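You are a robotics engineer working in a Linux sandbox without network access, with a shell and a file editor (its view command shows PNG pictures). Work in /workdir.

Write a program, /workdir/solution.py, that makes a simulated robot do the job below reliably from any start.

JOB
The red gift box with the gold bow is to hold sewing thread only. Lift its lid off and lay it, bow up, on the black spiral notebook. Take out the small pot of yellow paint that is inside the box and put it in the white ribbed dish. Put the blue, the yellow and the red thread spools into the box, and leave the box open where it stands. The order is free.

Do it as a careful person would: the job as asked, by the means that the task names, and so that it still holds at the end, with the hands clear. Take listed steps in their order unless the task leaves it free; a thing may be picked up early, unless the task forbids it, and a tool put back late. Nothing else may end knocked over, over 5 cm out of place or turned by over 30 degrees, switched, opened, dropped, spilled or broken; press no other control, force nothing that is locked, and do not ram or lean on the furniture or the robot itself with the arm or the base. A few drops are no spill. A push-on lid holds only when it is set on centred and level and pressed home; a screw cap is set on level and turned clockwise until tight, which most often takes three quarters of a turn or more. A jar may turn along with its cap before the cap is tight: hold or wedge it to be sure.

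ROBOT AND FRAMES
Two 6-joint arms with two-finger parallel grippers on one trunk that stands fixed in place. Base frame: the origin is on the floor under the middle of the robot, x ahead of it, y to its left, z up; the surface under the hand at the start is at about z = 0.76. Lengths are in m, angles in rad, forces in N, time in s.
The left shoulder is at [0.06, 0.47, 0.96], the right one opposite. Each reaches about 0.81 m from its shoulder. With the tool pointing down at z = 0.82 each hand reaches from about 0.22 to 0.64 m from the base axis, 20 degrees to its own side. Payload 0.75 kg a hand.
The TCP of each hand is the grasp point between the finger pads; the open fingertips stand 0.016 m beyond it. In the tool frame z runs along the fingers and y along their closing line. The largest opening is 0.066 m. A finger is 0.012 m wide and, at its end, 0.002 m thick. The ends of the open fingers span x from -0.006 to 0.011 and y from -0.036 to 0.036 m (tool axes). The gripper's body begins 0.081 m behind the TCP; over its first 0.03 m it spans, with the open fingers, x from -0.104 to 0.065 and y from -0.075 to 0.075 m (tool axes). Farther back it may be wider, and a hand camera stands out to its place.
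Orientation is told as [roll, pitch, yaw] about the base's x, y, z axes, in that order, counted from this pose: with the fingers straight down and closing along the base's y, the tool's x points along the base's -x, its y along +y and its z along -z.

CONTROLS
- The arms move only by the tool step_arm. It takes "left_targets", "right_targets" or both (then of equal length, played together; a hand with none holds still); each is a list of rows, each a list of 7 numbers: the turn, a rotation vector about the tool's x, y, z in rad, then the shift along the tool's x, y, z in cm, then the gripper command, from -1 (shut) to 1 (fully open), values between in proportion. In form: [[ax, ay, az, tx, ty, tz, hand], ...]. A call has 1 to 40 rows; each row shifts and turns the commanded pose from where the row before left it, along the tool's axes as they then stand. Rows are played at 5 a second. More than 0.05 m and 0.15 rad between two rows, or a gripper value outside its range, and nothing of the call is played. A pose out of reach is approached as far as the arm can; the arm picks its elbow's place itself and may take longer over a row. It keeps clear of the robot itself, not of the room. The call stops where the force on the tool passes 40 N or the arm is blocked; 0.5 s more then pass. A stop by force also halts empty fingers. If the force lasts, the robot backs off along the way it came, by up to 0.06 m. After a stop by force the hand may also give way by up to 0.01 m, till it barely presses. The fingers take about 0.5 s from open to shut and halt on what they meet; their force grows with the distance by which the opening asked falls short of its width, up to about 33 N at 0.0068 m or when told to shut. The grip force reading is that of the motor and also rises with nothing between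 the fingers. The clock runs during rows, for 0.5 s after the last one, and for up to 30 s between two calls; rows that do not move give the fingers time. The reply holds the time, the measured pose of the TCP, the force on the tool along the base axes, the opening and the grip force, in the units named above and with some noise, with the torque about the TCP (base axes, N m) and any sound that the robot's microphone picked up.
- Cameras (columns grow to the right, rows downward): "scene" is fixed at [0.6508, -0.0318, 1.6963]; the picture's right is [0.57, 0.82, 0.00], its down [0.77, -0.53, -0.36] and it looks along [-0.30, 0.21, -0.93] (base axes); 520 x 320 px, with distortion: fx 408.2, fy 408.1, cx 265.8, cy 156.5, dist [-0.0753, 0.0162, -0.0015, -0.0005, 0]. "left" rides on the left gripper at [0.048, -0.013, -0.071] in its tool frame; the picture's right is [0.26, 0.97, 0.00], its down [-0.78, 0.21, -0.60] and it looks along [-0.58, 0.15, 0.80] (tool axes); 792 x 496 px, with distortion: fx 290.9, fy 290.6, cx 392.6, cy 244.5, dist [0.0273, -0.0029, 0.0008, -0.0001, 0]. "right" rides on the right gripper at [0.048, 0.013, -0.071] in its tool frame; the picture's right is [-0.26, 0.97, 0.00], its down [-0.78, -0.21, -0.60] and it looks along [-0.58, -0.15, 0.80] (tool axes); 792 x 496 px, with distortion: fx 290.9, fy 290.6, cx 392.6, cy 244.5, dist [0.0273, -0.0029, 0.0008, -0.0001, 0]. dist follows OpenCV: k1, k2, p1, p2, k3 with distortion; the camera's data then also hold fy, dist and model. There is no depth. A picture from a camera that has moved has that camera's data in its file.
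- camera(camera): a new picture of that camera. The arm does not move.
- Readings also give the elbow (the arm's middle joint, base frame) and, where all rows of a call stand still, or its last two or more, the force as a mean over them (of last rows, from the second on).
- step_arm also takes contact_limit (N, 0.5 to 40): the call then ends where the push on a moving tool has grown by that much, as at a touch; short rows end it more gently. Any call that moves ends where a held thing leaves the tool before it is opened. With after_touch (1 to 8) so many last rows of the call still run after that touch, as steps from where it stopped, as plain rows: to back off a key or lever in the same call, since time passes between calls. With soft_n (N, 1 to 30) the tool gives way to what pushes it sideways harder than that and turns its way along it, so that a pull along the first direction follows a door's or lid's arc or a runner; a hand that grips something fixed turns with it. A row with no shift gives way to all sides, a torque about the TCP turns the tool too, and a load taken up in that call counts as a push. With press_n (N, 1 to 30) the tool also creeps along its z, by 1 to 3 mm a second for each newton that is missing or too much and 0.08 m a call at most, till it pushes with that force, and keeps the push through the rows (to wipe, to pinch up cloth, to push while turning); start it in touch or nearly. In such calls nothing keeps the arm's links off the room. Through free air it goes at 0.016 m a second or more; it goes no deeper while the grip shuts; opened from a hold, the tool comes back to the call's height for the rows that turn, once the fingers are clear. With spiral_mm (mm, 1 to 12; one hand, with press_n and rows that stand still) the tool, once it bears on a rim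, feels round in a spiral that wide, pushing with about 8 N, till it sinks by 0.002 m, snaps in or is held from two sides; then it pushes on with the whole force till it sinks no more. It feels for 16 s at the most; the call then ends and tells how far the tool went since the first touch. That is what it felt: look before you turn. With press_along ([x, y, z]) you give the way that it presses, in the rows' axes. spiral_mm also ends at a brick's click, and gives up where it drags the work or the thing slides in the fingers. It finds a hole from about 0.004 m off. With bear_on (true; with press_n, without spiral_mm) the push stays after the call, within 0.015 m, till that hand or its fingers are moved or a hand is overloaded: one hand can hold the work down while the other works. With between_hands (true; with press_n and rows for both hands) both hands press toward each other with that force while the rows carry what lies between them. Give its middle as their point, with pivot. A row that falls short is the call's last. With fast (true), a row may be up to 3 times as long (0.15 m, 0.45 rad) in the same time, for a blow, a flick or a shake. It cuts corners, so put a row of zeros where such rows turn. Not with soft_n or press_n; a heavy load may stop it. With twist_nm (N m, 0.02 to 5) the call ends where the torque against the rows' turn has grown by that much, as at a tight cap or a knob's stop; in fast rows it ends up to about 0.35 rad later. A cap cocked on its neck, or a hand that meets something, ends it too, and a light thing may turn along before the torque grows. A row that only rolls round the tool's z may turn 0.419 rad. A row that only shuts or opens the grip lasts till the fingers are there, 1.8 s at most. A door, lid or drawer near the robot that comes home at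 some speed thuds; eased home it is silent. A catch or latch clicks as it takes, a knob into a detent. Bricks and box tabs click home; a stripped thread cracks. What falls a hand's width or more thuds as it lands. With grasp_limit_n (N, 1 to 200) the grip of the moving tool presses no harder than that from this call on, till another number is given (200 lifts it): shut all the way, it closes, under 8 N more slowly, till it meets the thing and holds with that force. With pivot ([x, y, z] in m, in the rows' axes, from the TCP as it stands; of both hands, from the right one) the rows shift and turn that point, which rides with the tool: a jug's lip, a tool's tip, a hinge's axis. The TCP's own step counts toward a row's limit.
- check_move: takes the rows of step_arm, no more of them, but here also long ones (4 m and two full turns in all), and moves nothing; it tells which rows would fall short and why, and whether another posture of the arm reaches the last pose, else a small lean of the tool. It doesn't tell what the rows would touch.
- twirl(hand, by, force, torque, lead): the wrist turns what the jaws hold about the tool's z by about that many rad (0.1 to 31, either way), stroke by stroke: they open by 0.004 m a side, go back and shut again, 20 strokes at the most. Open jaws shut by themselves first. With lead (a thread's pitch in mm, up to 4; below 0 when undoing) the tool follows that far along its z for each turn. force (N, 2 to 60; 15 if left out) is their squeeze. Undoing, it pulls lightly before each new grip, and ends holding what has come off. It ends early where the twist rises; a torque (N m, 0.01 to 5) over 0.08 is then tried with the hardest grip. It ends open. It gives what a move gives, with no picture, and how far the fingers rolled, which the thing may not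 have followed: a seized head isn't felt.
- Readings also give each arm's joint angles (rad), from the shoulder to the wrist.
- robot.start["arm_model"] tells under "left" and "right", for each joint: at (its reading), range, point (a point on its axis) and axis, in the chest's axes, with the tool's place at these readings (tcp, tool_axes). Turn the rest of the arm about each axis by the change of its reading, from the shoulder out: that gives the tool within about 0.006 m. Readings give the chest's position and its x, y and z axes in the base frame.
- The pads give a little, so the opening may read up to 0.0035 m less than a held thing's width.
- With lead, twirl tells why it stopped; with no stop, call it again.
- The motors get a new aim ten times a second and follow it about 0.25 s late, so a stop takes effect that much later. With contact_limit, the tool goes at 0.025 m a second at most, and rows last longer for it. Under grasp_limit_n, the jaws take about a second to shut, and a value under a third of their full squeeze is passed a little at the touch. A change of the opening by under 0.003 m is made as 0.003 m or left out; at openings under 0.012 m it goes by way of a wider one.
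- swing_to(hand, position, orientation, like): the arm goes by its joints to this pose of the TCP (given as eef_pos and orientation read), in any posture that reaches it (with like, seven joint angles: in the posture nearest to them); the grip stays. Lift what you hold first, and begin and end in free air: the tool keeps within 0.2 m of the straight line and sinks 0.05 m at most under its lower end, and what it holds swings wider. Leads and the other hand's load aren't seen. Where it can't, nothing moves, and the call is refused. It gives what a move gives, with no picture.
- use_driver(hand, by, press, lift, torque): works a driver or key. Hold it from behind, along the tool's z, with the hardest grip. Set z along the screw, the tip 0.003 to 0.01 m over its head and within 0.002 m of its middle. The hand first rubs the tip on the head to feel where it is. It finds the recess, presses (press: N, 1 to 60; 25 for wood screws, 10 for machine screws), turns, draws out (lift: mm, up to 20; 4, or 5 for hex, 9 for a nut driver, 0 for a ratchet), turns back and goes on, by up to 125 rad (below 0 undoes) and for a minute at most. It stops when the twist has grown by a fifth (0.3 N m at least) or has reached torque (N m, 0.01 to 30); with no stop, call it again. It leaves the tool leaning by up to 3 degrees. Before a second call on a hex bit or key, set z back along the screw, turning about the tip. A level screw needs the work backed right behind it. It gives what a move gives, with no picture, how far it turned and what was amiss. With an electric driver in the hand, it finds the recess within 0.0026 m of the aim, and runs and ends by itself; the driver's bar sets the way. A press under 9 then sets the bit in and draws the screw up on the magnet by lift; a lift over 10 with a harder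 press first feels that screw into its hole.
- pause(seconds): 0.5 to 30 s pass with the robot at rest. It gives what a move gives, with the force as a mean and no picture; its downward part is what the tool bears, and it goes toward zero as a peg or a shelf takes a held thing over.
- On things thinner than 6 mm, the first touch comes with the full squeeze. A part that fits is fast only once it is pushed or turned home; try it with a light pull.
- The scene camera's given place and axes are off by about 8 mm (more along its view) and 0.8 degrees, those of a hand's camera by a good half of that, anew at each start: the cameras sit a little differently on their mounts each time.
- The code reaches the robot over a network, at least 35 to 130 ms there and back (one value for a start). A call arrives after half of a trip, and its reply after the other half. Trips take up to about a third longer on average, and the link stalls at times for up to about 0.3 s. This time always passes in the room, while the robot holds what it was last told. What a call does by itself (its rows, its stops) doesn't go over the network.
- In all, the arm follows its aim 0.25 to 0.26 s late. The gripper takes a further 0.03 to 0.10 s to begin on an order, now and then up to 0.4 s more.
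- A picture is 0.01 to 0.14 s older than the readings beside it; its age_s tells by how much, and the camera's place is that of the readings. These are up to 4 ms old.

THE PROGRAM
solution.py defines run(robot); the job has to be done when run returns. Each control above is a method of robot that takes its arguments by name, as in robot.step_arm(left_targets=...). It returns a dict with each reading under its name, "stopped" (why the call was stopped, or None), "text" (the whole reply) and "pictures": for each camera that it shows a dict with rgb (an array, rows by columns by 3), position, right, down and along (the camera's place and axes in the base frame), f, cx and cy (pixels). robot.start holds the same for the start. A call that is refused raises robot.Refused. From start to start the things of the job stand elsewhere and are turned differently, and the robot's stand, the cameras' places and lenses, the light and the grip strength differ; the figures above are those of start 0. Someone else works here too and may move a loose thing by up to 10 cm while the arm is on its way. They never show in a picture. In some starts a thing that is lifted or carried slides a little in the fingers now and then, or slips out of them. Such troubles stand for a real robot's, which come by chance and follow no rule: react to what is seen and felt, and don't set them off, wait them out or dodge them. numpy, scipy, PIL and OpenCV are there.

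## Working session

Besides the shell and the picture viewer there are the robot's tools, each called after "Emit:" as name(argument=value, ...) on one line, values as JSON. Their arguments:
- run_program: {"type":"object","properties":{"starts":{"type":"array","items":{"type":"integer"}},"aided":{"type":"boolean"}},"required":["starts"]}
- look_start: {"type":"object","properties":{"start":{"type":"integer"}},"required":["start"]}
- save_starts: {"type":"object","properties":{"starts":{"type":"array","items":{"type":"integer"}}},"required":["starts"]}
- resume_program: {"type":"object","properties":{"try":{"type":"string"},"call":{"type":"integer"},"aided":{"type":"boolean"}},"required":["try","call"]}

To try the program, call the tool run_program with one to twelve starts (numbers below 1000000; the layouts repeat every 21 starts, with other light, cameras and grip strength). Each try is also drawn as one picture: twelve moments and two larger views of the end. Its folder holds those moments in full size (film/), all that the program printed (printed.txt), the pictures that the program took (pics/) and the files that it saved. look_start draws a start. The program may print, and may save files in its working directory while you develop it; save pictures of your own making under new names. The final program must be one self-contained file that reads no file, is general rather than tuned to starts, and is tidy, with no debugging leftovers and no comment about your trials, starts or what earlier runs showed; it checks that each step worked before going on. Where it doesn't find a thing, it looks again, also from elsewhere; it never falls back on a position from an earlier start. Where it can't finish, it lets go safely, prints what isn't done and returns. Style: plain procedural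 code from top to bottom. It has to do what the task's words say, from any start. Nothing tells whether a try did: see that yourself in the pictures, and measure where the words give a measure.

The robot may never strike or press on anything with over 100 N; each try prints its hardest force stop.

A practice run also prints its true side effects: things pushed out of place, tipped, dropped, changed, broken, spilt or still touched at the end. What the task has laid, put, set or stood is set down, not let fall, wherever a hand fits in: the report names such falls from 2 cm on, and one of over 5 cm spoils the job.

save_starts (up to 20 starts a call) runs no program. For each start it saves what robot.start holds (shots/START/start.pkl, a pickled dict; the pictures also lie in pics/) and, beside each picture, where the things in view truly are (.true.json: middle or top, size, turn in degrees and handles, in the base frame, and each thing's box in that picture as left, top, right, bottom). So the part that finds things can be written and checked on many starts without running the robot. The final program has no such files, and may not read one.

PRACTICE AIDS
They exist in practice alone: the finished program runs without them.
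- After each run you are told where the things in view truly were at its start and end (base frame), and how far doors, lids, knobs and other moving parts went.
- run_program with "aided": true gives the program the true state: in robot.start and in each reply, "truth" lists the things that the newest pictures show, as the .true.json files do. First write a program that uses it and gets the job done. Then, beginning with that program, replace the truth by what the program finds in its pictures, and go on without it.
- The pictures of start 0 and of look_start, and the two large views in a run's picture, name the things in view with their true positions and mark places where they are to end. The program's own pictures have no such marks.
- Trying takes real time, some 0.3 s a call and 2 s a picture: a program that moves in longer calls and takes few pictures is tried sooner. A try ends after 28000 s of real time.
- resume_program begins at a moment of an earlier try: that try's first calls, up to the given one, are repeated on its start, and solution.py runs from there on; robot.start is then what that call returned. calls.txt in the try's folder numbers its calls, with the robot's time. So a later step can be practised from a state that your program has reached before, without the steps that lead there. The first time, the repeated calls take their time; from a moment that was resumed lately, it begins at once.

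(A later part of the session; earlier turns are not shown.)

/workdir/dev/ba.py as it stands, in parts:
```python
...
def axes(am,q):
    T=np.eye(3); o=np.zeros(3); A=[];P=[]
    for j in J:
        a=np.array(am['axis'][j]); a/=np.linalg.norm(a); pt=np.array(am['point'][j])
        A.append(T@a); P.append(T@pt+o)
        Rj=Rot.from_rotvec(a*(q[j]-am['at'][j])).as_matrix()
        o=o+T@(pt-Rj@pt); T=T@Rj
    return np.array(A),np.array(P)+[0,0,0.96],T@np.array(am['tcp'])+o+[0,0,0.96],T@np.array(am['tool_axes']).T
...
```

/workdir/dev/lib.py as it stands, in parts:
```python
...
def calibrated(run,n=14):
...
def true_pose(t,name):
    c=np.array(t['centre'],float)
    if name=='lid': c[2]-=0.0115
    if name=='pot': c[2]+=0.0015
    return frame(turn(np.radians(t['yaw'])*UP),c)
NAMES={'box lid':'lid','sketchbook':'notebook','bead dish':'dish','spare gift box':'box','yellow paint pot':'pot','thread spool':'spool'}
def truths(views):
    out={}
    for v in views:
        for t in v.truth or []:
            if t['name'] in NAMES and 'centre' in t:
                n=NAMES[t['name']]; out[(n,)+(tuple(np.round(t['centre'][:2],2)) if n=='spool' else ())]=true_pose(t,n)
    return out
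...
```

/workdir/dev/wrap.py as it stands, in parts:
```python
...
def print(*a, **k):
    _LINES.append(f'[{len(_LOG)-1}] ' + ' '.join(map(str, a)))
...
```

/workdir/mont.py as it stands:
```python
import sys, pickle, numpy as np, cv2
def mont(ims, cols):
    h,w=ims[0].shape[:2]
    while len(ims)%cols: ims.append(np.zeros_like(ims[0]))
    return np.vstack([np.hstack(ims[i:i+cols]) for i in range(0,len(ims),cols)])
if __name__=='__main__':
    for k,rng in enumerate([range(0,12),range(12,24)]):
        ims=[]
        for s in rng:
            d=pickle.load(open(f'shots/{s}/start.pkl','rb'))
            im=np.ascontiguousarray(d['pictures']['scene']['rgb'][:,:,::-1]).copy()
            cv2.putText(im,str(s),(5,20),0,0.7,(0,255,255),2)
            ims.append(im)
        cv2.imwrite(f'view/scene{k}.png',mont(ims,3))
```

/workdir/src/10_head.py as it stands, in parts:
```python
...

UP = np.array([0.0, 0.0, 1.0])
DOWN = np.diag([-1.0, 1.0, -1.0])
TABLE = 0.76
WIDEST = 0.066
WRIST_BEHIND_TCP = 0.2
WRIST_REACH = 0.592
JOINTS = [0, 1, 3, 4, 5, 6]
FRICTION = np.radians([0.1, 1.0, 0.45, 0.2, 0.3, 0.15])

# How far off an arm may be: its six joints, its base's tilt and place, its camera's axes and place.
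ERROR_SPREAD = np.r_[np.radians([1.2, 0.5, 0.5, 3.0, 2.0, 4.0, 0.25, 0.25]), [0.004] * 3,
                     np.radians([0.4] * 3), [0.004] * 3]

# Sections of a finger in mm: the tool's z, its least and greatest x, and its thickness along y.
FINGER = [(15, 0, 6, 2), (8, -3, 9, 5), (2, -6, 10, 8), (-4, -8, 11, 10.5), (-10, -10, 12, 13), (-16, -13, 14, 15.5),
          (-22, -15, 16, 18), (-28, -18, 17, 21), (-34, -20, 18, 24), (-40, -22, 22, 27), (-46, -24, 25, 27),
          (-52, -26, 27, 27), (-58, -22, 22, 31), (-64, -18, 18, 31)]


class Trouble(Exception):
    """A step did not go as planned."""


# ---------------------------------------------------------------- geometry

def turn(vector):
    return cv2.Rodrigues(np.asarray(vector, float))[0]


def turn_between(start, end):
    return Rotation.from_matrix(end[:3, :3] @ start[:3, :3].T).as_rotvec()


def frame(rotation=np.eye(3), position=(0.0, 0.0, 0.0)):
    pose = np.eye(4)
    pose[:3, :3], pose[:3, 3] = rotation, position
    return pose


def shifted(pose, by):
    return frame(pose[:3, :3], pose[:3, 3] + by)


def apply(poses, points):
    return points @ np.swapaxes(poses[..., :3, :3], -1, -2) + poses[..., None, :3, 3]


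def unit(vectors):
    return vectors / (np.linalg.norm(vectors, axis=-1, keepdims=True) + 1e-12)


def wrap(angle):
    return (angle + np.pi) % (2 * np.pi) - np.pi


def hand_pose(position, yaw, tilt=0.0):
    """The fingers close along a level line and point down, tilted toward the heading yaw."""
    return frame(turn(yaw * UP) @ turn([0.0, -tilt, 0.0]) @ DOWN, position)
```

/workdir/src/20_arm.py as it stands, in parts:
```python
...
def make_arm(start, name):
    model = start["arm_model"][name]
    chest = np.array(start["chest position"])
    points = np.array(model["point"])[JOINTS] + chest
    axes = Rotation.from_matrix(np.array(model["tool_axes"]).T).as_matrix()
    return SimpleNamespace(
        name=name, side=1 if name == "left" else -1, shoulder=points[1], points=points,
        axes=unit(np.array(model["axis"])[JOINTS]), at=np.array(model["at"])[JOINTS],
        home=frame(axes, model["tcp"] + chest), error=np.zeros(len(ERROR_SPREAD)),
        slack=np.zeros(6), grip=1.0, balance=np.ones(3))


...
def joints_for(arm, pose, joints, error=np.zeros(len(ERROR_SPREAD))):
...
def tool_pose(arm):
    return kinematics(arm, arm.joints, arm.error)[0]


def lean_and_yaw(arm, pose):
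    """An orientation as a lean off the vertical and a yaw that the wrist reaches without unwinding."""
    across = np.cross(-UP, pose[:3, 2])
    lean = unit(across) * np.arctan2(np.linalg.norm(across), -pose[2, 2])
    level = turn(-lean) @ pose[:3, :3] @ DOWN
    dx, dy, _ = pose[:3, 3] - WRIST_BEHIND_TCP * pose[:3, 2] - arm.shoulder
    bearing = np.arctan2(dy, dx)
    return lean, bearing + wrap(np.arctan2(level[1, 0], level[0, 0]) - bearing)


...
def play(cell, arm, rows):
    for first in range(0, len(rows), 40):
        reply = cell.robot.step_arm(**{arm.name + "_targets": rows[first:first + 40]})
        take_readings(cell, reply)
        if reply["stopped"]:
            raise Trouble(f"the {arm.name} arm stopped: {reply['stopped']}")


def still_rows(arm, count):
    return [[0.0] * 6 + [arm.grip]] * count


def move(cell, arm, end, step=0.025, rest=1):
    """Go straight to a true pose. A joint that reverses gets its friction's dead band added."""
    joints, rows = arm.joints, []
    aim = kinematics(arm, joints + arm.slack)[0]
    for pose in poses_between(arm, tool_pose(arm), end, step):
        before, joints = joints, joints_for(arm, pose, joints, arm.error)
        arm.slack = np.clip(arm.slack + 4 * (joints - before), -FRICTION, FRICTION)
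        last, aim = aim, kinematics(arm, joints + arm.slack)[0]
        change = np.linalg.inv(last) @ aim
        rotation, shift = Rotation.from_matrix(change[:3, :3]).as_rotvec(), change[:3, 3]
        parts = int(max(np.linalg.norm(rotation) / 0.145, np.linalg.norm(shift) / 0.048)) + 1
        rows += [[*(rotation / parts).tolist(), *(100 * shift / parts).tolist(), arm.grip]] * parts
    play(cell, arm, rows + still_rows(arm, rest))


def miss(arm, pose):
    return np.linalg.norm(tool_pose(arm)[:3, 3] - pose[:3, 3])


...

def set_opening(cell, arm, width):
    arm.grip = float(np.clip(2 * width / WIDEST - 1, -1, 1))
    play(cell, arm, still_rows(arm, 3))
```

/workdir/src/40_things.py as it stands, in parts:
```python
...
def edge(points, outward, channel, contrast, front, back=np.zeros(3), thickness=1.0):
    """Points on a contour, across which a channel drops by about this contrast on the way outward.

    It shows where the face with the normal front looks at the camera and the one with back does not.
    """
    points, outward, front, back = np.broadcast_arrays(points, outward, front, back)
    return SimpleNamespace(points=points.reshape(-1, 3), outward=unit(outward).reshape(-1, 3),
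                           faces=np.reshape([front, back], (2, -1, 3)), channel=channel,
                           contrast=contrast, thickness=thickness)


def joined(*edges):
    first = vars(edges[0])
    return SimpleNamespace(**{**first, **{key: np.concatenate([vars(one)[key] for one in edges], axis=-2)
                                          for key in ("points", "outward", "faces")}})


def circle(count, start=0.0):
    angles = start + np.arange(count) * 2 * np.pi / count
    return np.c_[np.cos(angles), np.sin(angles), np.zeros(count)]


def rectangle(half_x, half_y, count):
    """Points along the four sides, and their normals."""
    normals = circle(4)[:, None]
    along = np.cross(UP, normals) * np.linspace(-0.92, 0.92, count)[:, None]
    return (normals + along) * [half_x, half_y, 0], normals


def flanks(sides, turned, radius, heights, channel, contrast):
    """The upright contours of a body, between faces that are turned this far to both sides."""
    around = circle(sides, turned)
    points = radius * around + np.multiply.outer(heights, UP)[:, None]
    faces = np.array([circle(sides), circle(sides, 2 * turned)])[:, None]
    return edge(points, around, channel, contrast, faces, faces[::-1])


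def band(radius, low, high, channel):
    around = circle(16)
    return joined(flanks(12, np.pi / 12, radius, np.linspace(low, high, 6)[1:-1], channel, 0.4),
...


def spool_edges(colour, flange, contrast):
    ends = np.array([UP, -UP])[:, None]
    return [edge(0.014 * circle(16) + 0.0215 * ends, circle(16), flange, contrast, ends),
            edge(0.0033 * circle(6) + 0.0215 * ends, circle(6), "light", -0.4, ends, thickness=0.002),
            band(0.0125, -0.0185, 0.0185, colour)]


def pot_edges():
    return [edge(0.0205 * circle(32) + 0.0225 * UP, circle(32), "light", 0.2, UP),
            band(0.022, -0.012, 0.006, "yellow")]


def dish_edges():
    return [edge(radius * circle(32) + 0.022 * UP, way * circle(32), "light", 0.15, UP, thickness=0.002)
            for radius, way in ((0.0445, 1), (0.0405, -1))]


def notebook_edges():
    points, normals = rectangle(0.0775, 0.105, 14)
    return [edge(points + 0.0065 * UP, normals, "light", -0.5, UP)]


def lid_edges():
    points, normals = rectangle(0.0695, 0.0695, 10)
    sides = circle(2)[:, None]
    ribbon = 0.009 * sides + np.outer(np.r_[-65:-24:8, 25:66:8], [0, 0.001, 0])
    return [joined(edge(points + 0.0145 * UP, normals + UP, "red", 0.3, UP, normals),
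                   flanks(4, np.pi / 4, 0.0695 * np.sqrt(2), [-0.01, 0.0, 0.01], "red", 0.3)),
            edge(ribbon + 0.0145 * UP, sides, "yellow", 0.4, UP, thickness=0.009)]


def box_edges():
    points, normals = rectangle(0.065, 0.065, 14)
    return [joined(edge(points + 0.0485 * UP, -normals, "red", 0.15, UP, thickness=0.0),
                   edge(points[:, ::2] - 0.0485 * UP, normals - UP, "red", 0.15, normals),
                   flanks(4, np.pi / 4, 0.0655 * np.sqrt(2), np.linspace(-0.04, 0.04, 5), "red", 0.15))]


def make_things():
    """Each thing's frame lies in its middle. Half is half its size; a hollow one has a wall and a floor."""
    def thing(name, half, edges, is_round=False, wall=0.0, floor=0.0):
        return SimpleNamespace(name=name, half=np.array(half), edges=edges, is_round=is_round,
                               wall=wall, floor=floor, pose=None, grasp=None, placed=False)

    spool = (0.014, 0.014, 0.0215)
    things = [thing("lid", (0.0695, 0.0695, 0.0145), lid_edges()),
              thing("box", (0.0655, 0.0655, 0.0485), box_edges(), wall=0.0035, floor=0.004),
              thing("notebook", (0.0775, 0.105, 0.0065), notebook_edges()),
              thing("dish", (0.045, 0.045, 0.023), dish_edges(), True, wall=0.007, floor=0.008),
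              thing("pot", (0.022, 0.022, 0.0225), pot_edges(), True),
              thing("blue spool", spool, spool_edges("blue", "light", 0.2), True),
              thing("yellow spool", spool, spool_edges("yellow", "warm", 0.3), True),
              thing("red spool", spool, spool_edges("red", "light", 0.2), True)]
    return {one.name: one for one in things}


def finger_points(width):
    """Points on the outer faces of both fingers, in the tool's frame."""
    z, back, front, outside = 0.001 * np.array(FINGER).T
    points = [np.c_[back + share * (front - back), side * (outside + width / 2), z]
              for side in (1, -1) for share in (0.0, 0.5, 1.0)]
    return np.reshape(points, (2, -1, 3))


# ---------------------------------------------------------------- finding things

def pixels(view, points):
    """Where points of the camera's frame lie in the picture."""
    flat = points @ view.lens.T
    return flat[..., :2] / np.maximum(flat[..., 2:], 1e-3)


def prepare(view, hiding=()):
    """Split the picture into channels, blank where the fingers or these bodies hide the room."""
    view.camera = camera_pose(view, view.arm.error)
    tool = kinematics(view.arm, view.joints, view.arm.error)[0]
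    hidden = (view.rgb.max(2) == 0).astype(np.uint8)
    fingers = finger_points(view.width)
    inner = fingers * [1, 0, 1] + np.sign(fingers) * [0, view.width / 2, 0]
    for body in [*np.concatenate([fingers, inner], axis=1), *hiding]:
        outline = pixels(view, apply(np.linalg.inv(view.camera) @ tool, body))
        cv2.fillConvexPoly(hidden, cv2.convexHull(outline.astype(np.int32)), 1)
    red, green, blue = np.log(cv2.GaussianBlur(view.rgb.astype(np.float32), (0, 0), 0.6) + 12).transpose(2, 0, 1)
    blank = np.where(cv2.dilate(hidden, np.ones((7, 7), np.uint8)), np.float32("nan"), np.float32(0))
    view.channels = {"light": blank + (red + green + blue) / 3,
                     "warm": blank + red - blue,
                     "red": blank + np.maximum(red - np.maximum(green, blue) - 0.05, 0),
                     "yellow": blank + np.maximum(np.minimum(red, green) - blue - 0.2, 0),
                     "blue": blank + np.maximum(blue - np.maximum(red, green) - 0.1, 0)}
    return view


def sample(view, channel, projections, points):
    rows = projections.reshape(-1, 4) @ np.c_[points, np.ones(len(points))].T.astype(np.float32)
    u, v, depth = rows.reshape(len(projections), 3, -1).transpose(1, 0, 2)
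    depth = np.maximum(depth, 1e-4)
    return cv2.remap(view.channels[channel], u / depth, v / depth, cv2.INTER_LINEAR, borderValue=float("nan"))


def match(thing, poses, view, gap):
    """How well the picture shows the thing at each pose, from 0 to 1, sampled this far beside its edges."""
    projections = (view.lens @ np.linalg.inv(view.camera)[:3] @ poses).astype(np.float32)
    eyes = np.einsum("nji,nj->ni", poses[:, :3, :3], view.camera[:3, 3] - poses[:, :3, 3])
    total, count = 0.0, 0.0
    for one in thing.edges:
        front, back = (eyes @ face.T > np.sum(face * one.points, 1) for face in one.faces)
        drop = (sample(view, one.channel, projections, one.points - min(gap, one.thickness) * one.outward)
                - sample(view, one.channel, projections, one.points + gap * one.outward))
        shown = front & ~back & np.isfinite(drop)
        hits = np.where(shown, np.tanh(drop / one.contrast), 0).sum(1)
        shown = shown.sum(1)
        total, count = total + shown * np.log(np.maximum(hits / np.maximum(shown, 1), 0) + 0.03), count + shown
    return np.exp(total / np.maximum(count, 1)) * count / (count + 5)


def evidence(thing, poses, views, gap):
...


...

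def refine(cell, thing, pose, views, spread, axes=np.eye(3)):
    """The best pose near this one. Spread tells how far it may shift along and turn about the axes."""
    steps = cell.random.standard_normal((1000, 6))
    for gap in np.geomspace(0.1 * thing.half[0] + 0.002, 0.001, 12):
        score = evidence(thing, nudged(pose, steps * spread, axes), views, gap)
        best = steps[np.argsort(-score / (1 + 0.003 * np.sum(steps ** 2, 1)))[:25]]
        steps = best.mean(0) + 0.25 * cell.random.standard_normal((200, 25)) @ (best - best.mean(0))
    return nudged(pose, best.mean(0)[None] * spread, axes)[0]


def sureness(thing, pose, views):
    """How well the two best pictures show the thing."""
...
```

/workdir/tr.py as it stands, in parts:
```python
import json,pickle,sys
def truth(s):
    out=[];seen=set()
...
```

View /workdir/view/s.png

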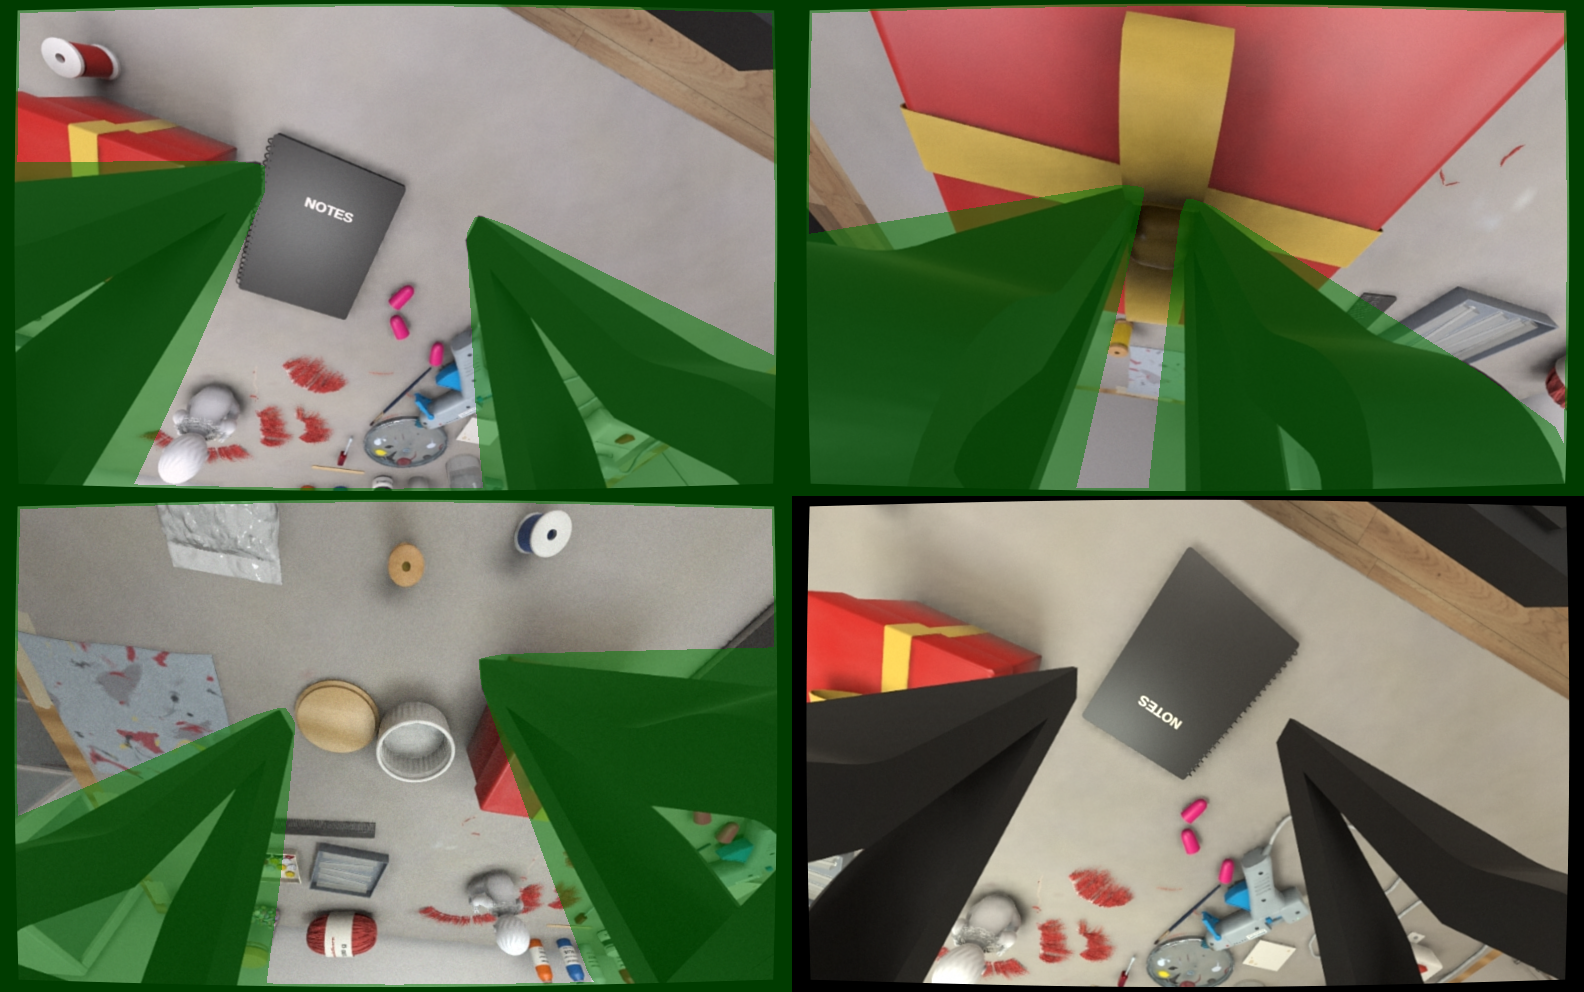

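```bash
cd /workdir && python - <<'E'
s=open('src/10_head.py').read()
s=s[:s.index('UP = np')]+'''UP = np.array([0.0, 0.0, 1.0])
DOWN = np.diag([-1.0, 1.0, -1.0])
TABLE = 0.76
CRUISE = 0.95
WORK_AREA = ((0.18, 0.72), (-0.42, 0.55))
WIDEST = 0.066
PAD = np.array([0.003, 0.0, 0.008])
WRIST_BEHIND_TCP = 0.2
WRIST_REACH = 0.592
JOINTS = [0, 1, 3, 4, 5, 6]
FRICTION = np.radians([0.1, 1.0, 0.45, 0.2, 0.3, 0.15])
SURE = 0.38

# How far off an arm may be: its six joints, its base's tilt and place, its camera's axes and place.
ERROR_SPREAD = np.r_[np.radians([1.2, 0.5, 0.5, 3.0, 2.0, 4.0, 0.25, 0.25]), [0.004] * 3,
                     np.radians([0.4] * 3), [0.004] * 3]

# Sections of a finger in mm: the tool's z, its least and greatest x, and its thickness along y.
FINGER = [(15, 0, 6, 2), (8, -3, 9, 5), (2, -6, 10, 8), (-4, -8, 11, 10.5), (-10, -10, 12, 13),
          (-16, -13, 14, 15.5), (-22, -15, 16, 18), (-28, -18, 17, 21), (-34, -20, 18, 24), (-40, -22, 22, 27),
          (-46, -24, 25, 27), (-52, -26, 27, 27), (-58, -22, 22, 31), (-64, -18, 18, 31)]

# Undersides of the left hand's body and cameras in mm: from and to in the tool's x and y, and its z.
BODY = [(-21, 21, -74, 74, -70), (-38, 30, -79, 79, -84), (30, 46, -25, 0, -72), (46, 62, -25, 0, -80),
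        (-114, -60, -30, 30, -94), (40, 50, -40, 40, -107), (40, 40, -30, 30, -140), (40, 40, -30, 30, -180)]

# Places, headings and tilts (degrees) of the left hand's overview; the right hand's are mirrored.
PARK = ((0.26, 0.40, 1.03), 0, 0)
SURVEY = [((0.24, 0.14, 1.03), 0, 0), ((0.30, 0.00, 1.02), 25, 0), ((0.40, 0.10, 1.00), -25, 0),
          ((0.46, 0.14, 0.98), -55, 12), ((0.40, 0.16, 0.96), -5, 28), ((0.42, 0.32, 0.96), -65, 15),
          ((0.36, 0.30, 1.02), 10, -10)]


'''+s[s.index('class Trouble'):]
s=s.replace('''def apply(''','''def at_height(pose, height):
    return shifted(pose, (height - pose[2, 3]) * UP)


def apply(''')
s+='''

def tilt_of(pose):
    return np.arccos(np.clip(pose[2, 2], -1, 1))


def grid(*axes):
    return np.stack(np.meshgrid(*axes, indexing="ij"), axis=-1).reshape(-1, len(axes))


def poses_at(places, rotations):
    """Every place with every rotation."""
    poses = np.tile(np.eye(4), (len(places), len(rotations), 1, 1))
    poses[..., :3, :3], poses[..., :3, 3] = rotations, np.asarray(places)[:, None]
    return poses.reshape(-1, 4, 4)


def spins(count):
    return np.array([turn(2 * np.pi * k / count * UP) for k in range(count)])
'''
open('src/10_head.py','w').write(s)

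s=open('src/20_arm.py').read()
s=s.replace("slack=np.zeros(6), grip=1.0, balance=np.ones(3))","slack=np.zeros(6), grip=1.0, held=None, parked=False)")
s=s.replace('''def lean_and_yaw''','''def wrist_way(arm, poses):
    """The way from the shoulder to the wrist."""
    return poses[..., :3, 3] - WRIST_BEHIND_TCP * poses[..., :3, 2] - arm.shoulder


def leaned(arm, pose, pivot):
    """The pose, leaned about the pivot toward the shoulder as far as the wrist needs to reach it."""
    step = turn(0.005 * unit(np.cross(UP, arm.shoulder - pivot)))
    for _ in range(200):
        if np.linalg.norm(wrist_way(arm, pose)) <= WRIST_REACH:
            break
        pose = frame(step, pivot - step @ pivot) @ pose
    return pose


def lean_and_yaw''')
s=s.replace("dx, dy, _ = pose[:3, 3] - WRIST_BEHIND_TCP * pose[:3, 2] - arm.shoulder","dx, dy, _ = wrist_way(arm, pose)")
s=s.replace("joints_for(arm, pose, joints, arm.error)\n","joints_for(arm, leaned(arm, pose, pose[:3, 3]), joints, arm.error)\n")
s=s.replace('''    play(cell, arm, rows + still_rows(arm, rest))
''','''    arm.parked = False
    play(cell, arm, rows + still_rows(arm, rest))
''')
s=s[:s.index('def miss(')]+'''def set_opening(cell, arm, width):
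    arm.grip = float(np.clip(2 * width / WIDEST - 1, -1, 1))
    play(cell, arm, still_rows(arm, 3))


def rise(cell, arm, height):
    """Go straight up, at first in short steps that keep the hand on its line."""
    start = tool_pose(arm)
    for level in (start[2, 3] + 0.008, start[2, 3] + 0.022, start[2, 3] + 0.04):
        if level < height and level < CRUISE - 0.02:
            move(cell, arm, at_height(start, level), step=0.008)
    if start[2, 3] < height - 0.005:
        move(cell, arm, at_height(start, height))


def lower(cell, arm, pose):
    """Go down to the pose in steps, till there or till something bears the hand. Tell how far above it ends."""
    for height in (0.045, 0.025, 0.012, 0.004, 0.0, 0.0):
        if tool_pose(arm)[2, 3] - pose[2, 3] > height + 0.001:
            move(cell, arm, shifted(pose, height * UP), step=0.012)
            if tool_pose(arm)[2, 3] - pose[2, 3] > height + 0.006:
                break
    return tool_pose(arm)[2, 3] - pose[2, 3]


def overview_pose(arm, place, heading, tilt):
    return hand_pose(np.multiply(place, [1, arm.side, 1]), arm.side * np.radians(heading), np.radians(tilt))


def park(cell, arm):
    if not arm.parked:
        rise(cell, arm, CRUISE)
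        move(cell, arm, overview_pose(arm, *PARK), step=0.04)
        arm.parked = True


def travel(cell, arm, end, height=CRUISE):
    """Have the other arm make room, and go to the pose over everything."""
    park(cell, cell.arms[arm.side > 0])
    rise(cell, arm, height)
    step = 0.025 if arm.held else 0.04
    if end[2, 3] < height - 0.005:
        move(cell, arm, at_height(end, height), step)
    move(cell, arm, end, step, rest=4)
'''
open('src/20_arm.py','w').write(s)

s=open('src/40_things.py').read()
s=s.replace('''    return SimpleNamespace(points=points.reshape(-1, 3), outward=unit(outward).reshape(-1, 3),
''','''    blur = 1.0 if channel == "light" else 1.6
    return SimpleNamespace(points=points.reshape(-1, 3), outward=blur * unit(outward).reshape(-1, 3),
''')
s=s.replace('''0.014 * circle(16) + 0.0215 * ends''','''0.014 * circle(16) + 0.021 * ends''').replace("0.0033 * circle(6) + 0.0215 * ends","0.003 * circle(6) + 0.0215 * ends").replace("band(0.0125, -0.0185, 0.0185, colour)","band(0.012, -0.0155, 0.0155, colour)")
s=s.replace("band(0.022, -0.012, 0.006","band(0.0215, -0.009, 0.003").replace("0.0205 * circle(32) + 0.0225 * UP","0.0205 * circle(32) + 0.022 * UP")
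s=s.replace("((0.0445, 1), (0.0405, -1))","((0.045, 1), (0.0405, -1))").replace("circle(32) + 0.022 * UP, way","circle(32) + 0.023 * UP, way")
s=s.replace('''    return [edge(points + 0.0065 * UP, normals, "light", -0.5, UP)]''','''    return [joined(edge(points + 0.0065 * UP, normals + UP, "light", -0.4, UP, normals),
                   edge(points - 0.0045 * UP, normals - UP, "light", -0.4, normals))]''')
s=s.replace("edge(points + 0.0145 * UP, normals + UP","edge(points + 0.014 * UP, normals + UP").replace("ribbon = 0.009 * sides","ribbon = 0.0094 * sides").replace('"yellow", 0.4, UP, thickness=0.009','"yellow", 0.4, UP, thickness=0.006')
s=s.replace("rectangle(0.065, 0.065, 14)","rectangle(0.0647, 0.0647, 14)")
s=s.replace('''np.maximum(red - np.maximum(green, blue) - 0.05, 0)''','''np.maximum(red - green - 0.7 * np.abs(green - blue) - 0.03, 0)''')
a=s.index('def make_things'); b=s.index('def finger_points')
s=s[:a]+'''def make_things():
    """Each thing's frame lies in its middle, and half is half its size.

    A hollow thing has a wall and a floor. One that is to be moved has a home, the heights at which
    the pads may hold it (the best first), its width there and the opening that goes round it.
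    """
    def thing(name, half, edges, is_round=False, wall=0.0, floor=0.0, home=None, holds=(), width=0.0, opening=0.0):
        return SimpleNamespace(name=name, half=np.array(half), edges=edges, is_round=is_round, wall=wall, floor=floor,
                               home=home, holds=holds, width=width, opening=opening,
                               pose=None, known=False, grasp=None, placed=False, relayed=False, failures=0)

    def spool(colour, flange, contrast):
        return thing(colour + " spool", (0.014, 0.014, 0.0215), spool_edges(colour, flange, contrast), True,
                     home=box, holds=(0.004, 0.008), width=0.027, opening=0.04)

    box = thing("box", (0.0655, 0.0655, 0.0485), box_edges(), wall=0.0035, floor=0.004)
    notebook = thing("notebook", (0.0775, 0.105, 0.0065), notebook_edges())
    dish = thing("dish", (0.045, 0.045, 0.023), dish_edges(), True, wall=0.006, floor=0.008)
    lid = thing("lid", (0.0695, 0.0695, 0.0145), lid_edges(), home=notebook, holds=(0.027,), width=0.017, opening=0.04)
    pot = thing("pot", (0.022, 0.022, 0.0225), pot_edges(), True,
                home=dish, holds=(0.004, 0.007, 0.01), width=0.044, opening=0.053)
    things = [lid, pot, spool("blue", "light", 0.2), spool("yellow", "warm", 0.3), spool("red", "light", 0.2),
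              box, notebook, dish]
    return {one.name: one for one in things}


def hull_points(thing, heights=(-1, 1)):
    """Points round the thing's side, at these shares of its half height."""
    around = circle(16) if thing.is_round else circle(16) / np.abs(circle(16)).max(1, keepdims=True)
    return np.concatenate([(around + height * UP) * thing.half for height in heights])


'''+s[b:]
s=s.replace('''def refine(cell, thing, pose, views, spread, axes=np.eye(3)):
    """The best pose near this one. Spread tells how far it may shift along and turn about the axes."""
    steps = cell.random.standard_normal((1000, 6))
    for gap in np.geomspace(0.1 * thing.half[0] + 0.002, 0.001, 12):''','''def coarseness(thing):
    return 0.14 * thing.half[0] + 0.002


def refine(cell, thing, pose, views, spread, axes=np.eye(3)):
    """The best pose near this one. Spread tells how far it may shift along and turn about the axes."""
    steps = cell.random.standard_normal((1500, 6))
    for gap in np.geomspace(0.8 * coarseness(thing), 0.001, 14):''')
s+='''

def is_upright(pose):
    return abs(pose[2, 2]) > 0.9


def refine_at_rest(cell, thing, pose, views, shift=0.005):
    """Refine the pose of a thing that rests. Its height and tilt are left alone where one picture is all."""
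    several = len(views) > 1
    tilt = 0.08 * (several and thing.name == "lid")
    yaw = 0.0 if thing.is_round and is_upright(pose) else 0.1 if thing.is_round else 0.05
    return refine(cell, thing, pose, views, np.array([shift, shift, 0.004 if several else 0.0005, tilt, tilt, yaw]))


def resting_poses(thing):
    """Ever less likely sets of poses in which the thing may rest anywhere in the work area."""
    def laid(rotations, heights, step):
        places = grid(*(np.arange(low, high, step) for low, high in WORK_AREA), TABLE + np.array(heights))
        return poses_at(places, rotations)

    step, radius, height = coarseness(thing), thing.half[0], thing.half[2]
    if thing.name == "lid":
        yield laid(spins(30)[:15], [height + 0.071, height + 0.013], step)
        leaning = [yaw @ turn(0.55 * way) for yaw in spins(24)[:12] for way in circle(4)]
        yield np.r_[laid(spins(30)[:15], [height + 0.097], step), laid(leaning, [height + 0.04], 1.3 * step)]
    elif not thing.is_round:
        yield laid(spins(36)[:18], [height], step)
    else:
        yield laid(spins(1), [height + 0.002], step)
        if thing.home:
            lying = spins(16)[:16 if thing.name == "pot" else 8] @ turn([0.0, np.pi / 2, 0.0])
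            yield np.r_[laid(spins(1), [height + 0.013], step), laid(lying, [radius + 0.002], 1.3 * step)]


def search(cell, thing, views):
    """Look for the thing in these pictures, first where it was, and note its pose if it shows."""
    def best_of(starts):
        fits = np.array([refine_at_rest(cell, thing, start, views) for start in starts])
        return fits[np.argmax(evidence(thing, fits, views, 0.0018))]

    def likely_starts():
        if thing.pose is not None:
            yield [thing.pose]
        for poses in resting_poses(thing):
            score, starts = evidence(thing, poses, views, coarseness(thing)), []
            for _ in range(6):
                starts.append(poses[np.argmax(score)])
                score[np.linalg.norm(poses[:, :3, 3] - starts[-1][:3, 3], axis=1) < 0.012] = 0
            yield starts

    thing.known = False
    for starts in likely_starts():
        pose = best_of(starts)
        print(' . search', thing.name, len(starts), len(views), np.round(pose[:3, 3], 4), 'tilt %.0f' % np.degrees(tilt_of(pose)), 'sure %.2f' % sureness(thing, pose, views))  # DEV
        if sureness(thing, pose, views) > SURE:
            thing.pose, thing.known = pose, True
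            break
    return thing.known
'''
open('src/40_things.py','w').write(s)
E
cat > dev/t3.py <<'E'
import sys,time; sys.path.insert(0,'/workdir/dev')
from lib import *
import builtins
for run in sys.argv[1:]:
    cell,V,L=calibrated(run); T=truths(V[:14]); T2=truths(V[21:25])
    print(run)
    for name,th in cell.things.items():
        views=V[:14] if name not in('pot','box') else V[21:24]
        t0=time.time(); ok=search(cell,th,views); dt=time.time()-t0
        if ok:
            d=min(((th.pose-P)[:3,3] for k,P in (T2 if name in('pot','box') else T).items() if k[0] in name),key=np.linalg.norm)
            print('     ->',np.round(1000*d,1),'%.1fs'%dt)
        else: print('     NOT FOUND %.1f'%dt)
E
python dev/t3.py 009_start17 009_start11 009_start1 | paste - - | cut -c1-150
```

```text
009_start17	 . search lid 6 14 [0.5043 0.1059 0.8485] tilt 0 sure 0.79
     -> [4.3 5.9 3. ] 7.9s	 . search pot 6 3 [0.5045 0.109  0.7869] tilt 0 sure 0.41
     -> [3.5 7.  0.4] 0.7s	 . search blue spool 6 14 [0.3315 0.0215 0.7824] tilt 0 sure 0.71
     -> [5.5 3.5 1.4] 4.1s	 . search yellow spool 6 14 [ 0.4459 -0.0337  0.7842] tilt 0 sure 0.65
     -> [5.9 5.3 3.2] 4.1s	 . search red spool 6 14 [0.3334 0.0821 0.781 ] tilt 0 sure 0.81
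     -> [ 4.4  4.1 -0. ] 4.2s	 . search box 6 3 [0.3848 0.2568 0.804 ] tilt 0 sure 0.29
     NOT FOUND 1.2	 . search notebook 6 14 [0.4434 0.2807 0.766 ] tilt 0 sure 0.72
     -> [ 3.4  3.7 -0. ] 3.4s	 . search dish 6 14 [0.637  0.073  0.7859] tilt 0 sure 0.67
     -> [6.  7.  2.9] 1.2s	009_start11
 . search lid 6 14 [0.4999 0.0992 0.8462] tilt 1 sure 0.79	     -> [-0.1 -0.8  0.7] 6.4s
 . search pot 6 3 [0.4982 0.1017 0.7875] tilt 0 sure 0.48	     -> [-1.8 -0.3  1. ] 0.5s
 . search blue spool 6 14 [0.3328 0.0066 0.781 ] tilt 0 sure 0.67	     -> [-0.2 -0.4  0. ] 4.6s
 . search yellow spool 6 14 [ 0.3741 -0.092   0.7829] tilt 0 sure 0.67	     -> [0.1 0.  1.9] 5.0s
 . search red spool 6 14 [ 0.2503 -0.0356  0.781 ] tilt 0 sure 0.77	     -> [ 0.3 -0.6 -0. ] 4.9s
 . search box 6 3 [0.3874 0.3099 0.8123] tilt 0 sure 0.39	     -> [-112.6  207.9    4.3] 0.8s
 . search notebook 6 14 [0.3927 0.3203 0.7644] tilt 0 sure 0.73	     -> [-0.3 -2.7 -1.6] 3.8s
 . search dish 6 14 [ 0.5503 -0.04    0.7838] tilt 0 sure 0.90	     -> [ 0.3 -0.   0.8] 1.1s
009_start1	 . search lid 6 14 [0.5569 0.1512 0.8473] tilt 1 sure 0.70
     -> [6.9 1.2 1.8] 7.8s	 . search pot 6 3 [0.5488 0.1515 0.7854] tilt 0 sure 0.42
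     -> [ 4.8  1.5 -1.1] 0.8s	 . search blue spool 6 14 [ 0.4561 -0.0834  0.7829] tilt 0 sure 0.67
     -> [6.1 0.6 1.9] 5.3s	 . search yellow spool 6 14 [ 0.5111 -0.1173  0.7834] tilt 0 sure 0.68
     -> [7.1 0.7 2.4] 4.9s	 . search red spool 6 14 [ 0.3268 -0.0448  0.7811] tilt 0 sure 0.79
     -> [5.8 0.2 0.1] 4.6s	 . search box 6 3 [0.5489 0.1514 0.8098] tilt 0 sure 0.74
     -> [5.9 1.4 1.8] 1.2s	 . search notebook 6 14 [0.4268 0.3761 0.7647] tilt 0 sure 0.74
     -> [ 5.8 -0.9 -1.3] 4.1s	 . search dish 6 14 [0.6063 0.0107 0.785 ] tilt 0 sure 0.89
     -> [6.3 0.7 2. ] 0.9s	
```

```bash
cd /workdir && python - <<'E'
s=open('src/40_things.py').read()
s=s.replace('''    return [joined(edge(points + 0.0485 * UP, -normals, "red", 0.15, UP, thickness=0.0),
                   edge(points[:, ::2] - 0.0485 * UP, normals - UP, "red", 0.15, normals),
                   flanks(4, np.pi / 4, 0.0655 * np.sqrt(2), np.linspace(-0.04, 0.04, 5), "red", 0.15))]''','''    return [edge(points + 0.0485 * UP, -normals, "red", 0.12, UP, thickness=0.0),
            joined(edge(points[:, ::2] - 0.0485 * UP, normals - UP, "red", 0.3, normals),
                   flanks(4, np.pi / 4, 0.0655 * np.sqrt(2), np.linspace(-0.04, 0.04, 5), "red", 0.3))]''')
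open('src/40_things.py','w').write(s)
E
cat > src/50_plan.py <<'E'


# ---------------------------------------------------------------- planning

def hand_points(arm, width):
    plates = [grid(np.linspace(x0, x1, (x1 - x0) // 8 + 2), np.linspace(y0, y1, (y1 - y0) // 8 + 2), [z])
              for x0, x1, y0, y1, z in BODY]
    return np.concatenate([*finger_points(width), 0.001 * np.concatenate(plates) * [1, arm.side, 1]])


def distance(thing, points):
    """How far the points lie outside the thing."""
    def corner(across, up):
        return np.hypot(np.maximum(across, 0), np.maximum(up, 0)) + np.minimum(np.maximum(across, up), 0)

    x, y, z = np.moveaxis((points - thing.pose[:3, 3]) @ thing.pose[:3, :3], -1, 0)
    half_x, half_y, half_z = thing.half
    across = np.hypot(x, y) - half_x if thing.is_round else corner(np.abs(x) - half_x, np.abs(y) - half_y)
    outside = corner(across, np.abs(z) - half_z)
    if thing.wall:
        return np.maximum(outside, -corner(across + thing.wall, thing.floor - half_z - z))
    if thing.name == "lid":
        return np.minimum(outside, corner(corner(np.abs(x) - 0.043, np.abs(y) - 0.01), np.abs(z - 0.025) - 0.013))
    return outside


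def others(cell, thing):
    return [one for one in cell.things.values() if one is not thing and one.known]


def clearance(cell, thing, poses, points):
    """How near these points come, at each pose, to the table and to everything but this thing."""
    points = apply(poses, points)
    nearest = points[..., 2].min(1) - TABLE
    for one in others(cell, thing):
        near = np.linalg.norm(poses[:, :3, 3] - one.pose[:3, 3], axis=1) < 0.15 + np.linalg.norm(one.half)
        nearest[near] = np.minimum(nearest[near], distance(one, points[near]).min(1))
    return nearest


def rate(cell, arm, thing, hands, points, needed):
    """The merit of hand poses: room around the hand first, then an upright hand and an unwound wrist."""
    way = wrist_way(arm, hands)
    straight_up = 0.035 if thing.name == "lid" else 0.005
    roll = np.abs(wrap(np.arctan2(-hands[:, 0, 1], hands[:, 1, 1]) - np.arctan2(way[:, 1], way[:, 0])))
    tilt = np.arccos(np.clip(-hands[:, 2, 2], -1, 1))
    usable = ((np.linalg.norm(way + straight_up * UP, axis=1) < WRIST_REACH) & (roll < 2.7) & (tilt < 0.95)
              & (np.sum(hands[:, :2, 2] * unit(way[:, :2]), axis=1) > -0.4)
              & (np.abs(hands[:, 2, 1]) < (0.15 if thing.is_round else 0.7)))
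    room = np.full(len(hands), -1.0)
    room[usable] = clearance(cell, thing, hands[usable], points)
    merit = np.minimum(room, 0.008) + 0.1 * np.minimum(room, 0.025) - 0.004 * tilt - 0.0005 * roll
    return np.where(room >= needed, merit - 0.02 * np.maximum(hands[:, 2, 0], 0), -np.inf)


def home_places(thing):
    """The poses in which the thing would rest in its home, and a liking for each."""
    home = thing.home
    rise_by = (home.floor - home.half[2] if home.wall else home.half[2]) + thing.half[2]
    offsets = np.arange(-0.04, 0.041, 0.008) if home.name == "box" else [0.0]
    places = grid(offsets, offsets, [rise_by])
    poses = home.pose @ poses_at(places, spins(4 if not home.is_round else 72))
    return poses, 0.03 * (poses[:, :2, 3] - home.pose[:2, 3]) @ [0.8, -0.6]


def spare_places(cell, thing):
    """Poses on bare table where both arms reach the thing, and a liking for each."""
    places = grid(np.arange(0.28, 0.47, 0.015), np.arange(-0.12, 0.17, 0.015), [TABLE])
    spots = poses_at(places, spins(1))
    patch = np.concatenate([share * (thing.half[0] + 0.012) * circle(12) for share in (0.3, 0.65, 1.0)])
    rough = [np.std(sample(view, "light", projections_of(view, spots), patch), axis=1) for view in cell.overview]
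    bare = np.sum(np.array(rough) < 0.05, axis=0) >= 2
    room = np.min([distance(one, places + 0.01 * UP) for one in others(cell, thing)], axis=0) - thing.half[0]
    stretch = np.max([np.linalg.norm(places[:, :2] - arm.shoulder[:2], axis=1) for arm in cell.arms], axis=0)
    liking = 0.1 * np.minimum(room, 0.04) - 0.1 * np.maximum(stretch - 0.585, 0) - 0.01 * np.abs(places[:, 0] - 0.35)
    best = [k for k in np.argsort(-liking) if bare[k] and room[k] > 0.01][:4]
    return poses_at(places[best] + thing.half[2] * UP, spins(24)), np.repeat(liking[best], 24)


def best_place(cell, arm, thing, grasp, places, needed):
    """The merit of the best of the places for this grasp, and the thing's pose there."""
    poses, liking = places
    if not len(poses):
        return -np.inf, None
    points = np.r_[hand_points(arm, thing.opening), apply(np.linalg.inv(grasp), hull_points(thing, (0, 1)))]
    merit = rate(cell, arm, thing, poses @ grasp, points, needed) + liking
    return merit.max(), poses[merit.argmax()]


def best_grasp(cell, thing, places, needed):
    """The arm, the turn of the thing's frame and the hand's pose in that frame that serve best, or None."""
    turns = spins(72 if thing.is_round else 2)
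    if thing.name.endswith("spool"):
        turns = np.r_[turns, turns @ DOWN]
    turns = poses_at(np.zeros((1, 3)), turns)
    best, plan = -np.inf, None
    for arm, hold, tilt in itertools.product(cell.arms, thing.holds, np.radians(np.arange(-54, 55, 3))):
        grasp = hand_pose(hold * UP, 0.0, tilt) @ frame(position=-PAD)
        picks = rate(cell, arm, thing, thing.pose @ turns @ grasp, hand_points(arm, thing.opening), needed)
        if np.isfinite(picks.max()):
            merit = picks.max() + best_place(cell, arm, thing, grasp, places, needed)[0] - 0.5 * hold
            if merit > best:
                best, plan = merit, (arm, turns[picks.argmax()], grasp)
    return plan


def options(cell, thing):
    """Where to take the thing and with how much room: home if that goes well, else first to a spare place."""
    yield home_places(thing), 0.004
    if not thing.relayed:
        yield spare_places(cell, thing), 0.004
    yield home_places(thing), 0.001
    yield spare_places(cell, thing), 0.001
E
python - <<'E'
s=open('/workdir/src/40_things.py').read()
s=s.replace('''def sample(view''','''def projections_of(view, poses):
    return (view.lens @ np.linalg.inv(view.camera)[:3] @ poses).astype(np.float32)


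def sample(view''')
s=s.replace('''    projections = (view.lens @ np.linalg.inv(view.camera)[:3] @ poses).astype(np.float32)
''','''    projections = projections_of(view, poses)
''')
open('/workdir/src/40_things.py','w').write(s)
E
cat > dev/t4.py <<'E'
import sys,time; sys.path.insert(0,'/workdir/dev')
from lib import *
from tr import truth
cell,V,L=calibrated('009_start8')
for v in V: v.channels['light']=v.channels['light']*0
cell.overview=V[:14]
def desc(arm,H):
    return '%s y%4.0f t%3.0f'%(arm.name[0],np.degrees(np.arctan2(-H[0,1],H[1,1])),np.degrees(np.arcsin(-H[2,0])))
os.chdir('/workdir')
for s in eval(sys.argv[1]):
    cell.things=th=make_things(); sp=['blue spool','yellow spool','red spool']
    for t in truth(s):
        if t['name'] in NAMES and 'centre' in t:
            n=NAMES[t['name']]; P=true_pose(t,n)
            if n=='spool': n=sp.pop(0)
            th[n].pose=P; th[n].known=True
    th['box'].pose=at_height(th['lid'].pose,0.8085); th['box'].known=True
    th['pot'].pose=at_height(th['lid'].pose,0.7865); th['pot'].known=True
    out=[]; t0=time.time()
    for t in list(th.values())[:5]:
        for leg in range(3):
            for k,(places,need) in enumerate(options(cell,t)):
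                plan=best_grasp(cell,t,places,need)
                if plan: break
            if not plan: out.append(t.name+' NO PLAN'); break
            arm,tn,g=plan; H=t.pose@tn@g
            m,P=best_place(cell,arm,t,g,places,need)
            pts=hand_points(arm,t.opening)
            c=clearance(cell,t,np.array([H,P@g]),pts)*1000
            home=np.linalg.norm((P-t.home.pose)[:2,3])<0.06
            out.append(f'{t.name[:3]} {desc(arm,H)} h{1000*(g@[*PAD,1])[2]:.0f} c{c[0]:.0f}>{c[1]:.1f} y{np.degrees(np.arctan2(-(P@g)[0,1],(P@g)[1,1])):.0f} '+(str(np.round(1000*(P-t.home.pose)[:2,3]).astype(int)) if home else 'R'+str(np.round(P[:2,3],2))))
            t.pose=P; t.relayed=True
            if home: break
    print(s,'%.0fs'%(time.time()-t0),' | '.join(out))
E
python dev/t4.py "[0,1,3,17,19,12]"
```

```text
0 36s lid l y -90 t  3 h27 c32>34.4 y-0 [0 0] | pot l y -45 t  3 h4 c5>19.4 y-60 R[0.34 0.02] | pot r y  60 t 21 h10 c25>2.8 y40 [0 0] | blu r y  46 t -0 h4 c18>18.5 y60 R[0.36 0.03] | blu l y -35 t -0 h4 c18>10.5 y-0 [16  0] | yel l y -79 t  6 h4 c18>7.4 y-90 [  0 -32] | red l y -15 t  6 h4 c18>7.4 y90 [ 0 32]
1 23s lid l y -90 t  9 h27 c32>34.1 y-23 [0 0] | pot l y -45 t  3 h4 c5>19.4 y-60 R[0.36 0.03] | pot r y  60 t -0 h4 c19>19.5 y60 R[0.36 0.03] | pot r y  60 t -0 h4 c19>19.5 y60 R[0.36 0.03] | blu r y  49 t -0 h4 c16>18.5 y60 R[0.28 0.02] | blu l y -70 t -0 h4 c18>10.5 y-0 [0 0] | yel r y  40 t -0 h4 c18>18.5 y60 R[0.28 0.02] | yel l y -65 t 15 h8 c21>7.2 y-0 [40  0] | red l y -63 t 15 h8 c21>7.2 y-90 [  0 -40]
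3 27s lid l y -90 t 21 h27 c29>33.9 y13 [0 0] | pot l y  -0 t 12 h7 c5>22.0 y-60 R[ 0.36 -0.03] | pot l y -60 t -0 h4 c19>19.5 y-60 R[ 0.36 -0.03] | pot l y -60 t -0 h4 c19>19.5 y-60 R[ 0.36 -0.03] | blu r y  61 t 18 h4 c17>17.9 y75 R[0.33 0.04] | blu l y -60 t  3 h4 c18>9.5 y-0 [-24   0] | yel r y  40 t -0 h4 c18>18.5 y60 R[0.33 0.04] | yel l y -60 t 15 h8 c22>6.2 y-0 [16  0] | red l y -51 t -0 h4 c18>18.5 y-60 R[0.34 0.04] | red l y -55 t -0 h4 c18>3.0 y-90 [-8 32]
17 22s lid l y -90 t  3 h27 c32>34.4 y11 [0 0] | pot l y -45 t  3 h4 c5>19.4 y-60 R[ 0.31 -0.06] | pot r y  60 t -0 h4 c19>19.5 y60 R[ 0.31 -0.06] | pot r y  60 t -0 h4 c19>19.5 y60 R[ 0.31 -0.06] | blu l y -60 t -0 h4 c18>10.5 y-0 [16  0] | yel l y -72 t 15 h8 c14>7.2 y-90 [  0 -40] | red l y -54 t  6 h4 c18>7.4 y90 [ 0 32]
19 22s lid l y -90 t  3 h27 c32>34.4 y2 [0 0] | pot l y -45 t  3 h4 c5>19.4 y-60 R[ 0.31 -0.03] | pot r y  60 t -0 h7 c22>3.3 y49 [0 0] | blu l y  -0 t -0 h4 c12>10.5 y-0 [16  0] | yel r y  46 t -0 h4 c18>17.6 y60 R[ 0.33 -0.02] | yel l y -60 t -0 h4 c18>10.5 y-0 [-24   0] | red l y -60 t  6 h4 c18>7.4 y-90 [  0 -32]
12 23s lid l y -90 t  3 h27 c32>34.4 y4 [0 0] | pot l y -45 t  3 h4 c5>19.4 y-60 R[ 0.36 -0.03] | pot r y  55 t 21 h10 c25>2.8 y40 [0 0] | blu l y -79 t  9 h4 c8>6.7 y-0 [32  0] | yel r y  27 t -0 h4 c18>18.5 y60 R[ 0.36 -0.02] | yel l y -60 t -0 h4 c18>10.5 y-0 [-8  0] | red l y -18 t  6 h4 c18>7.1 y-90 [  0 -32]
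```

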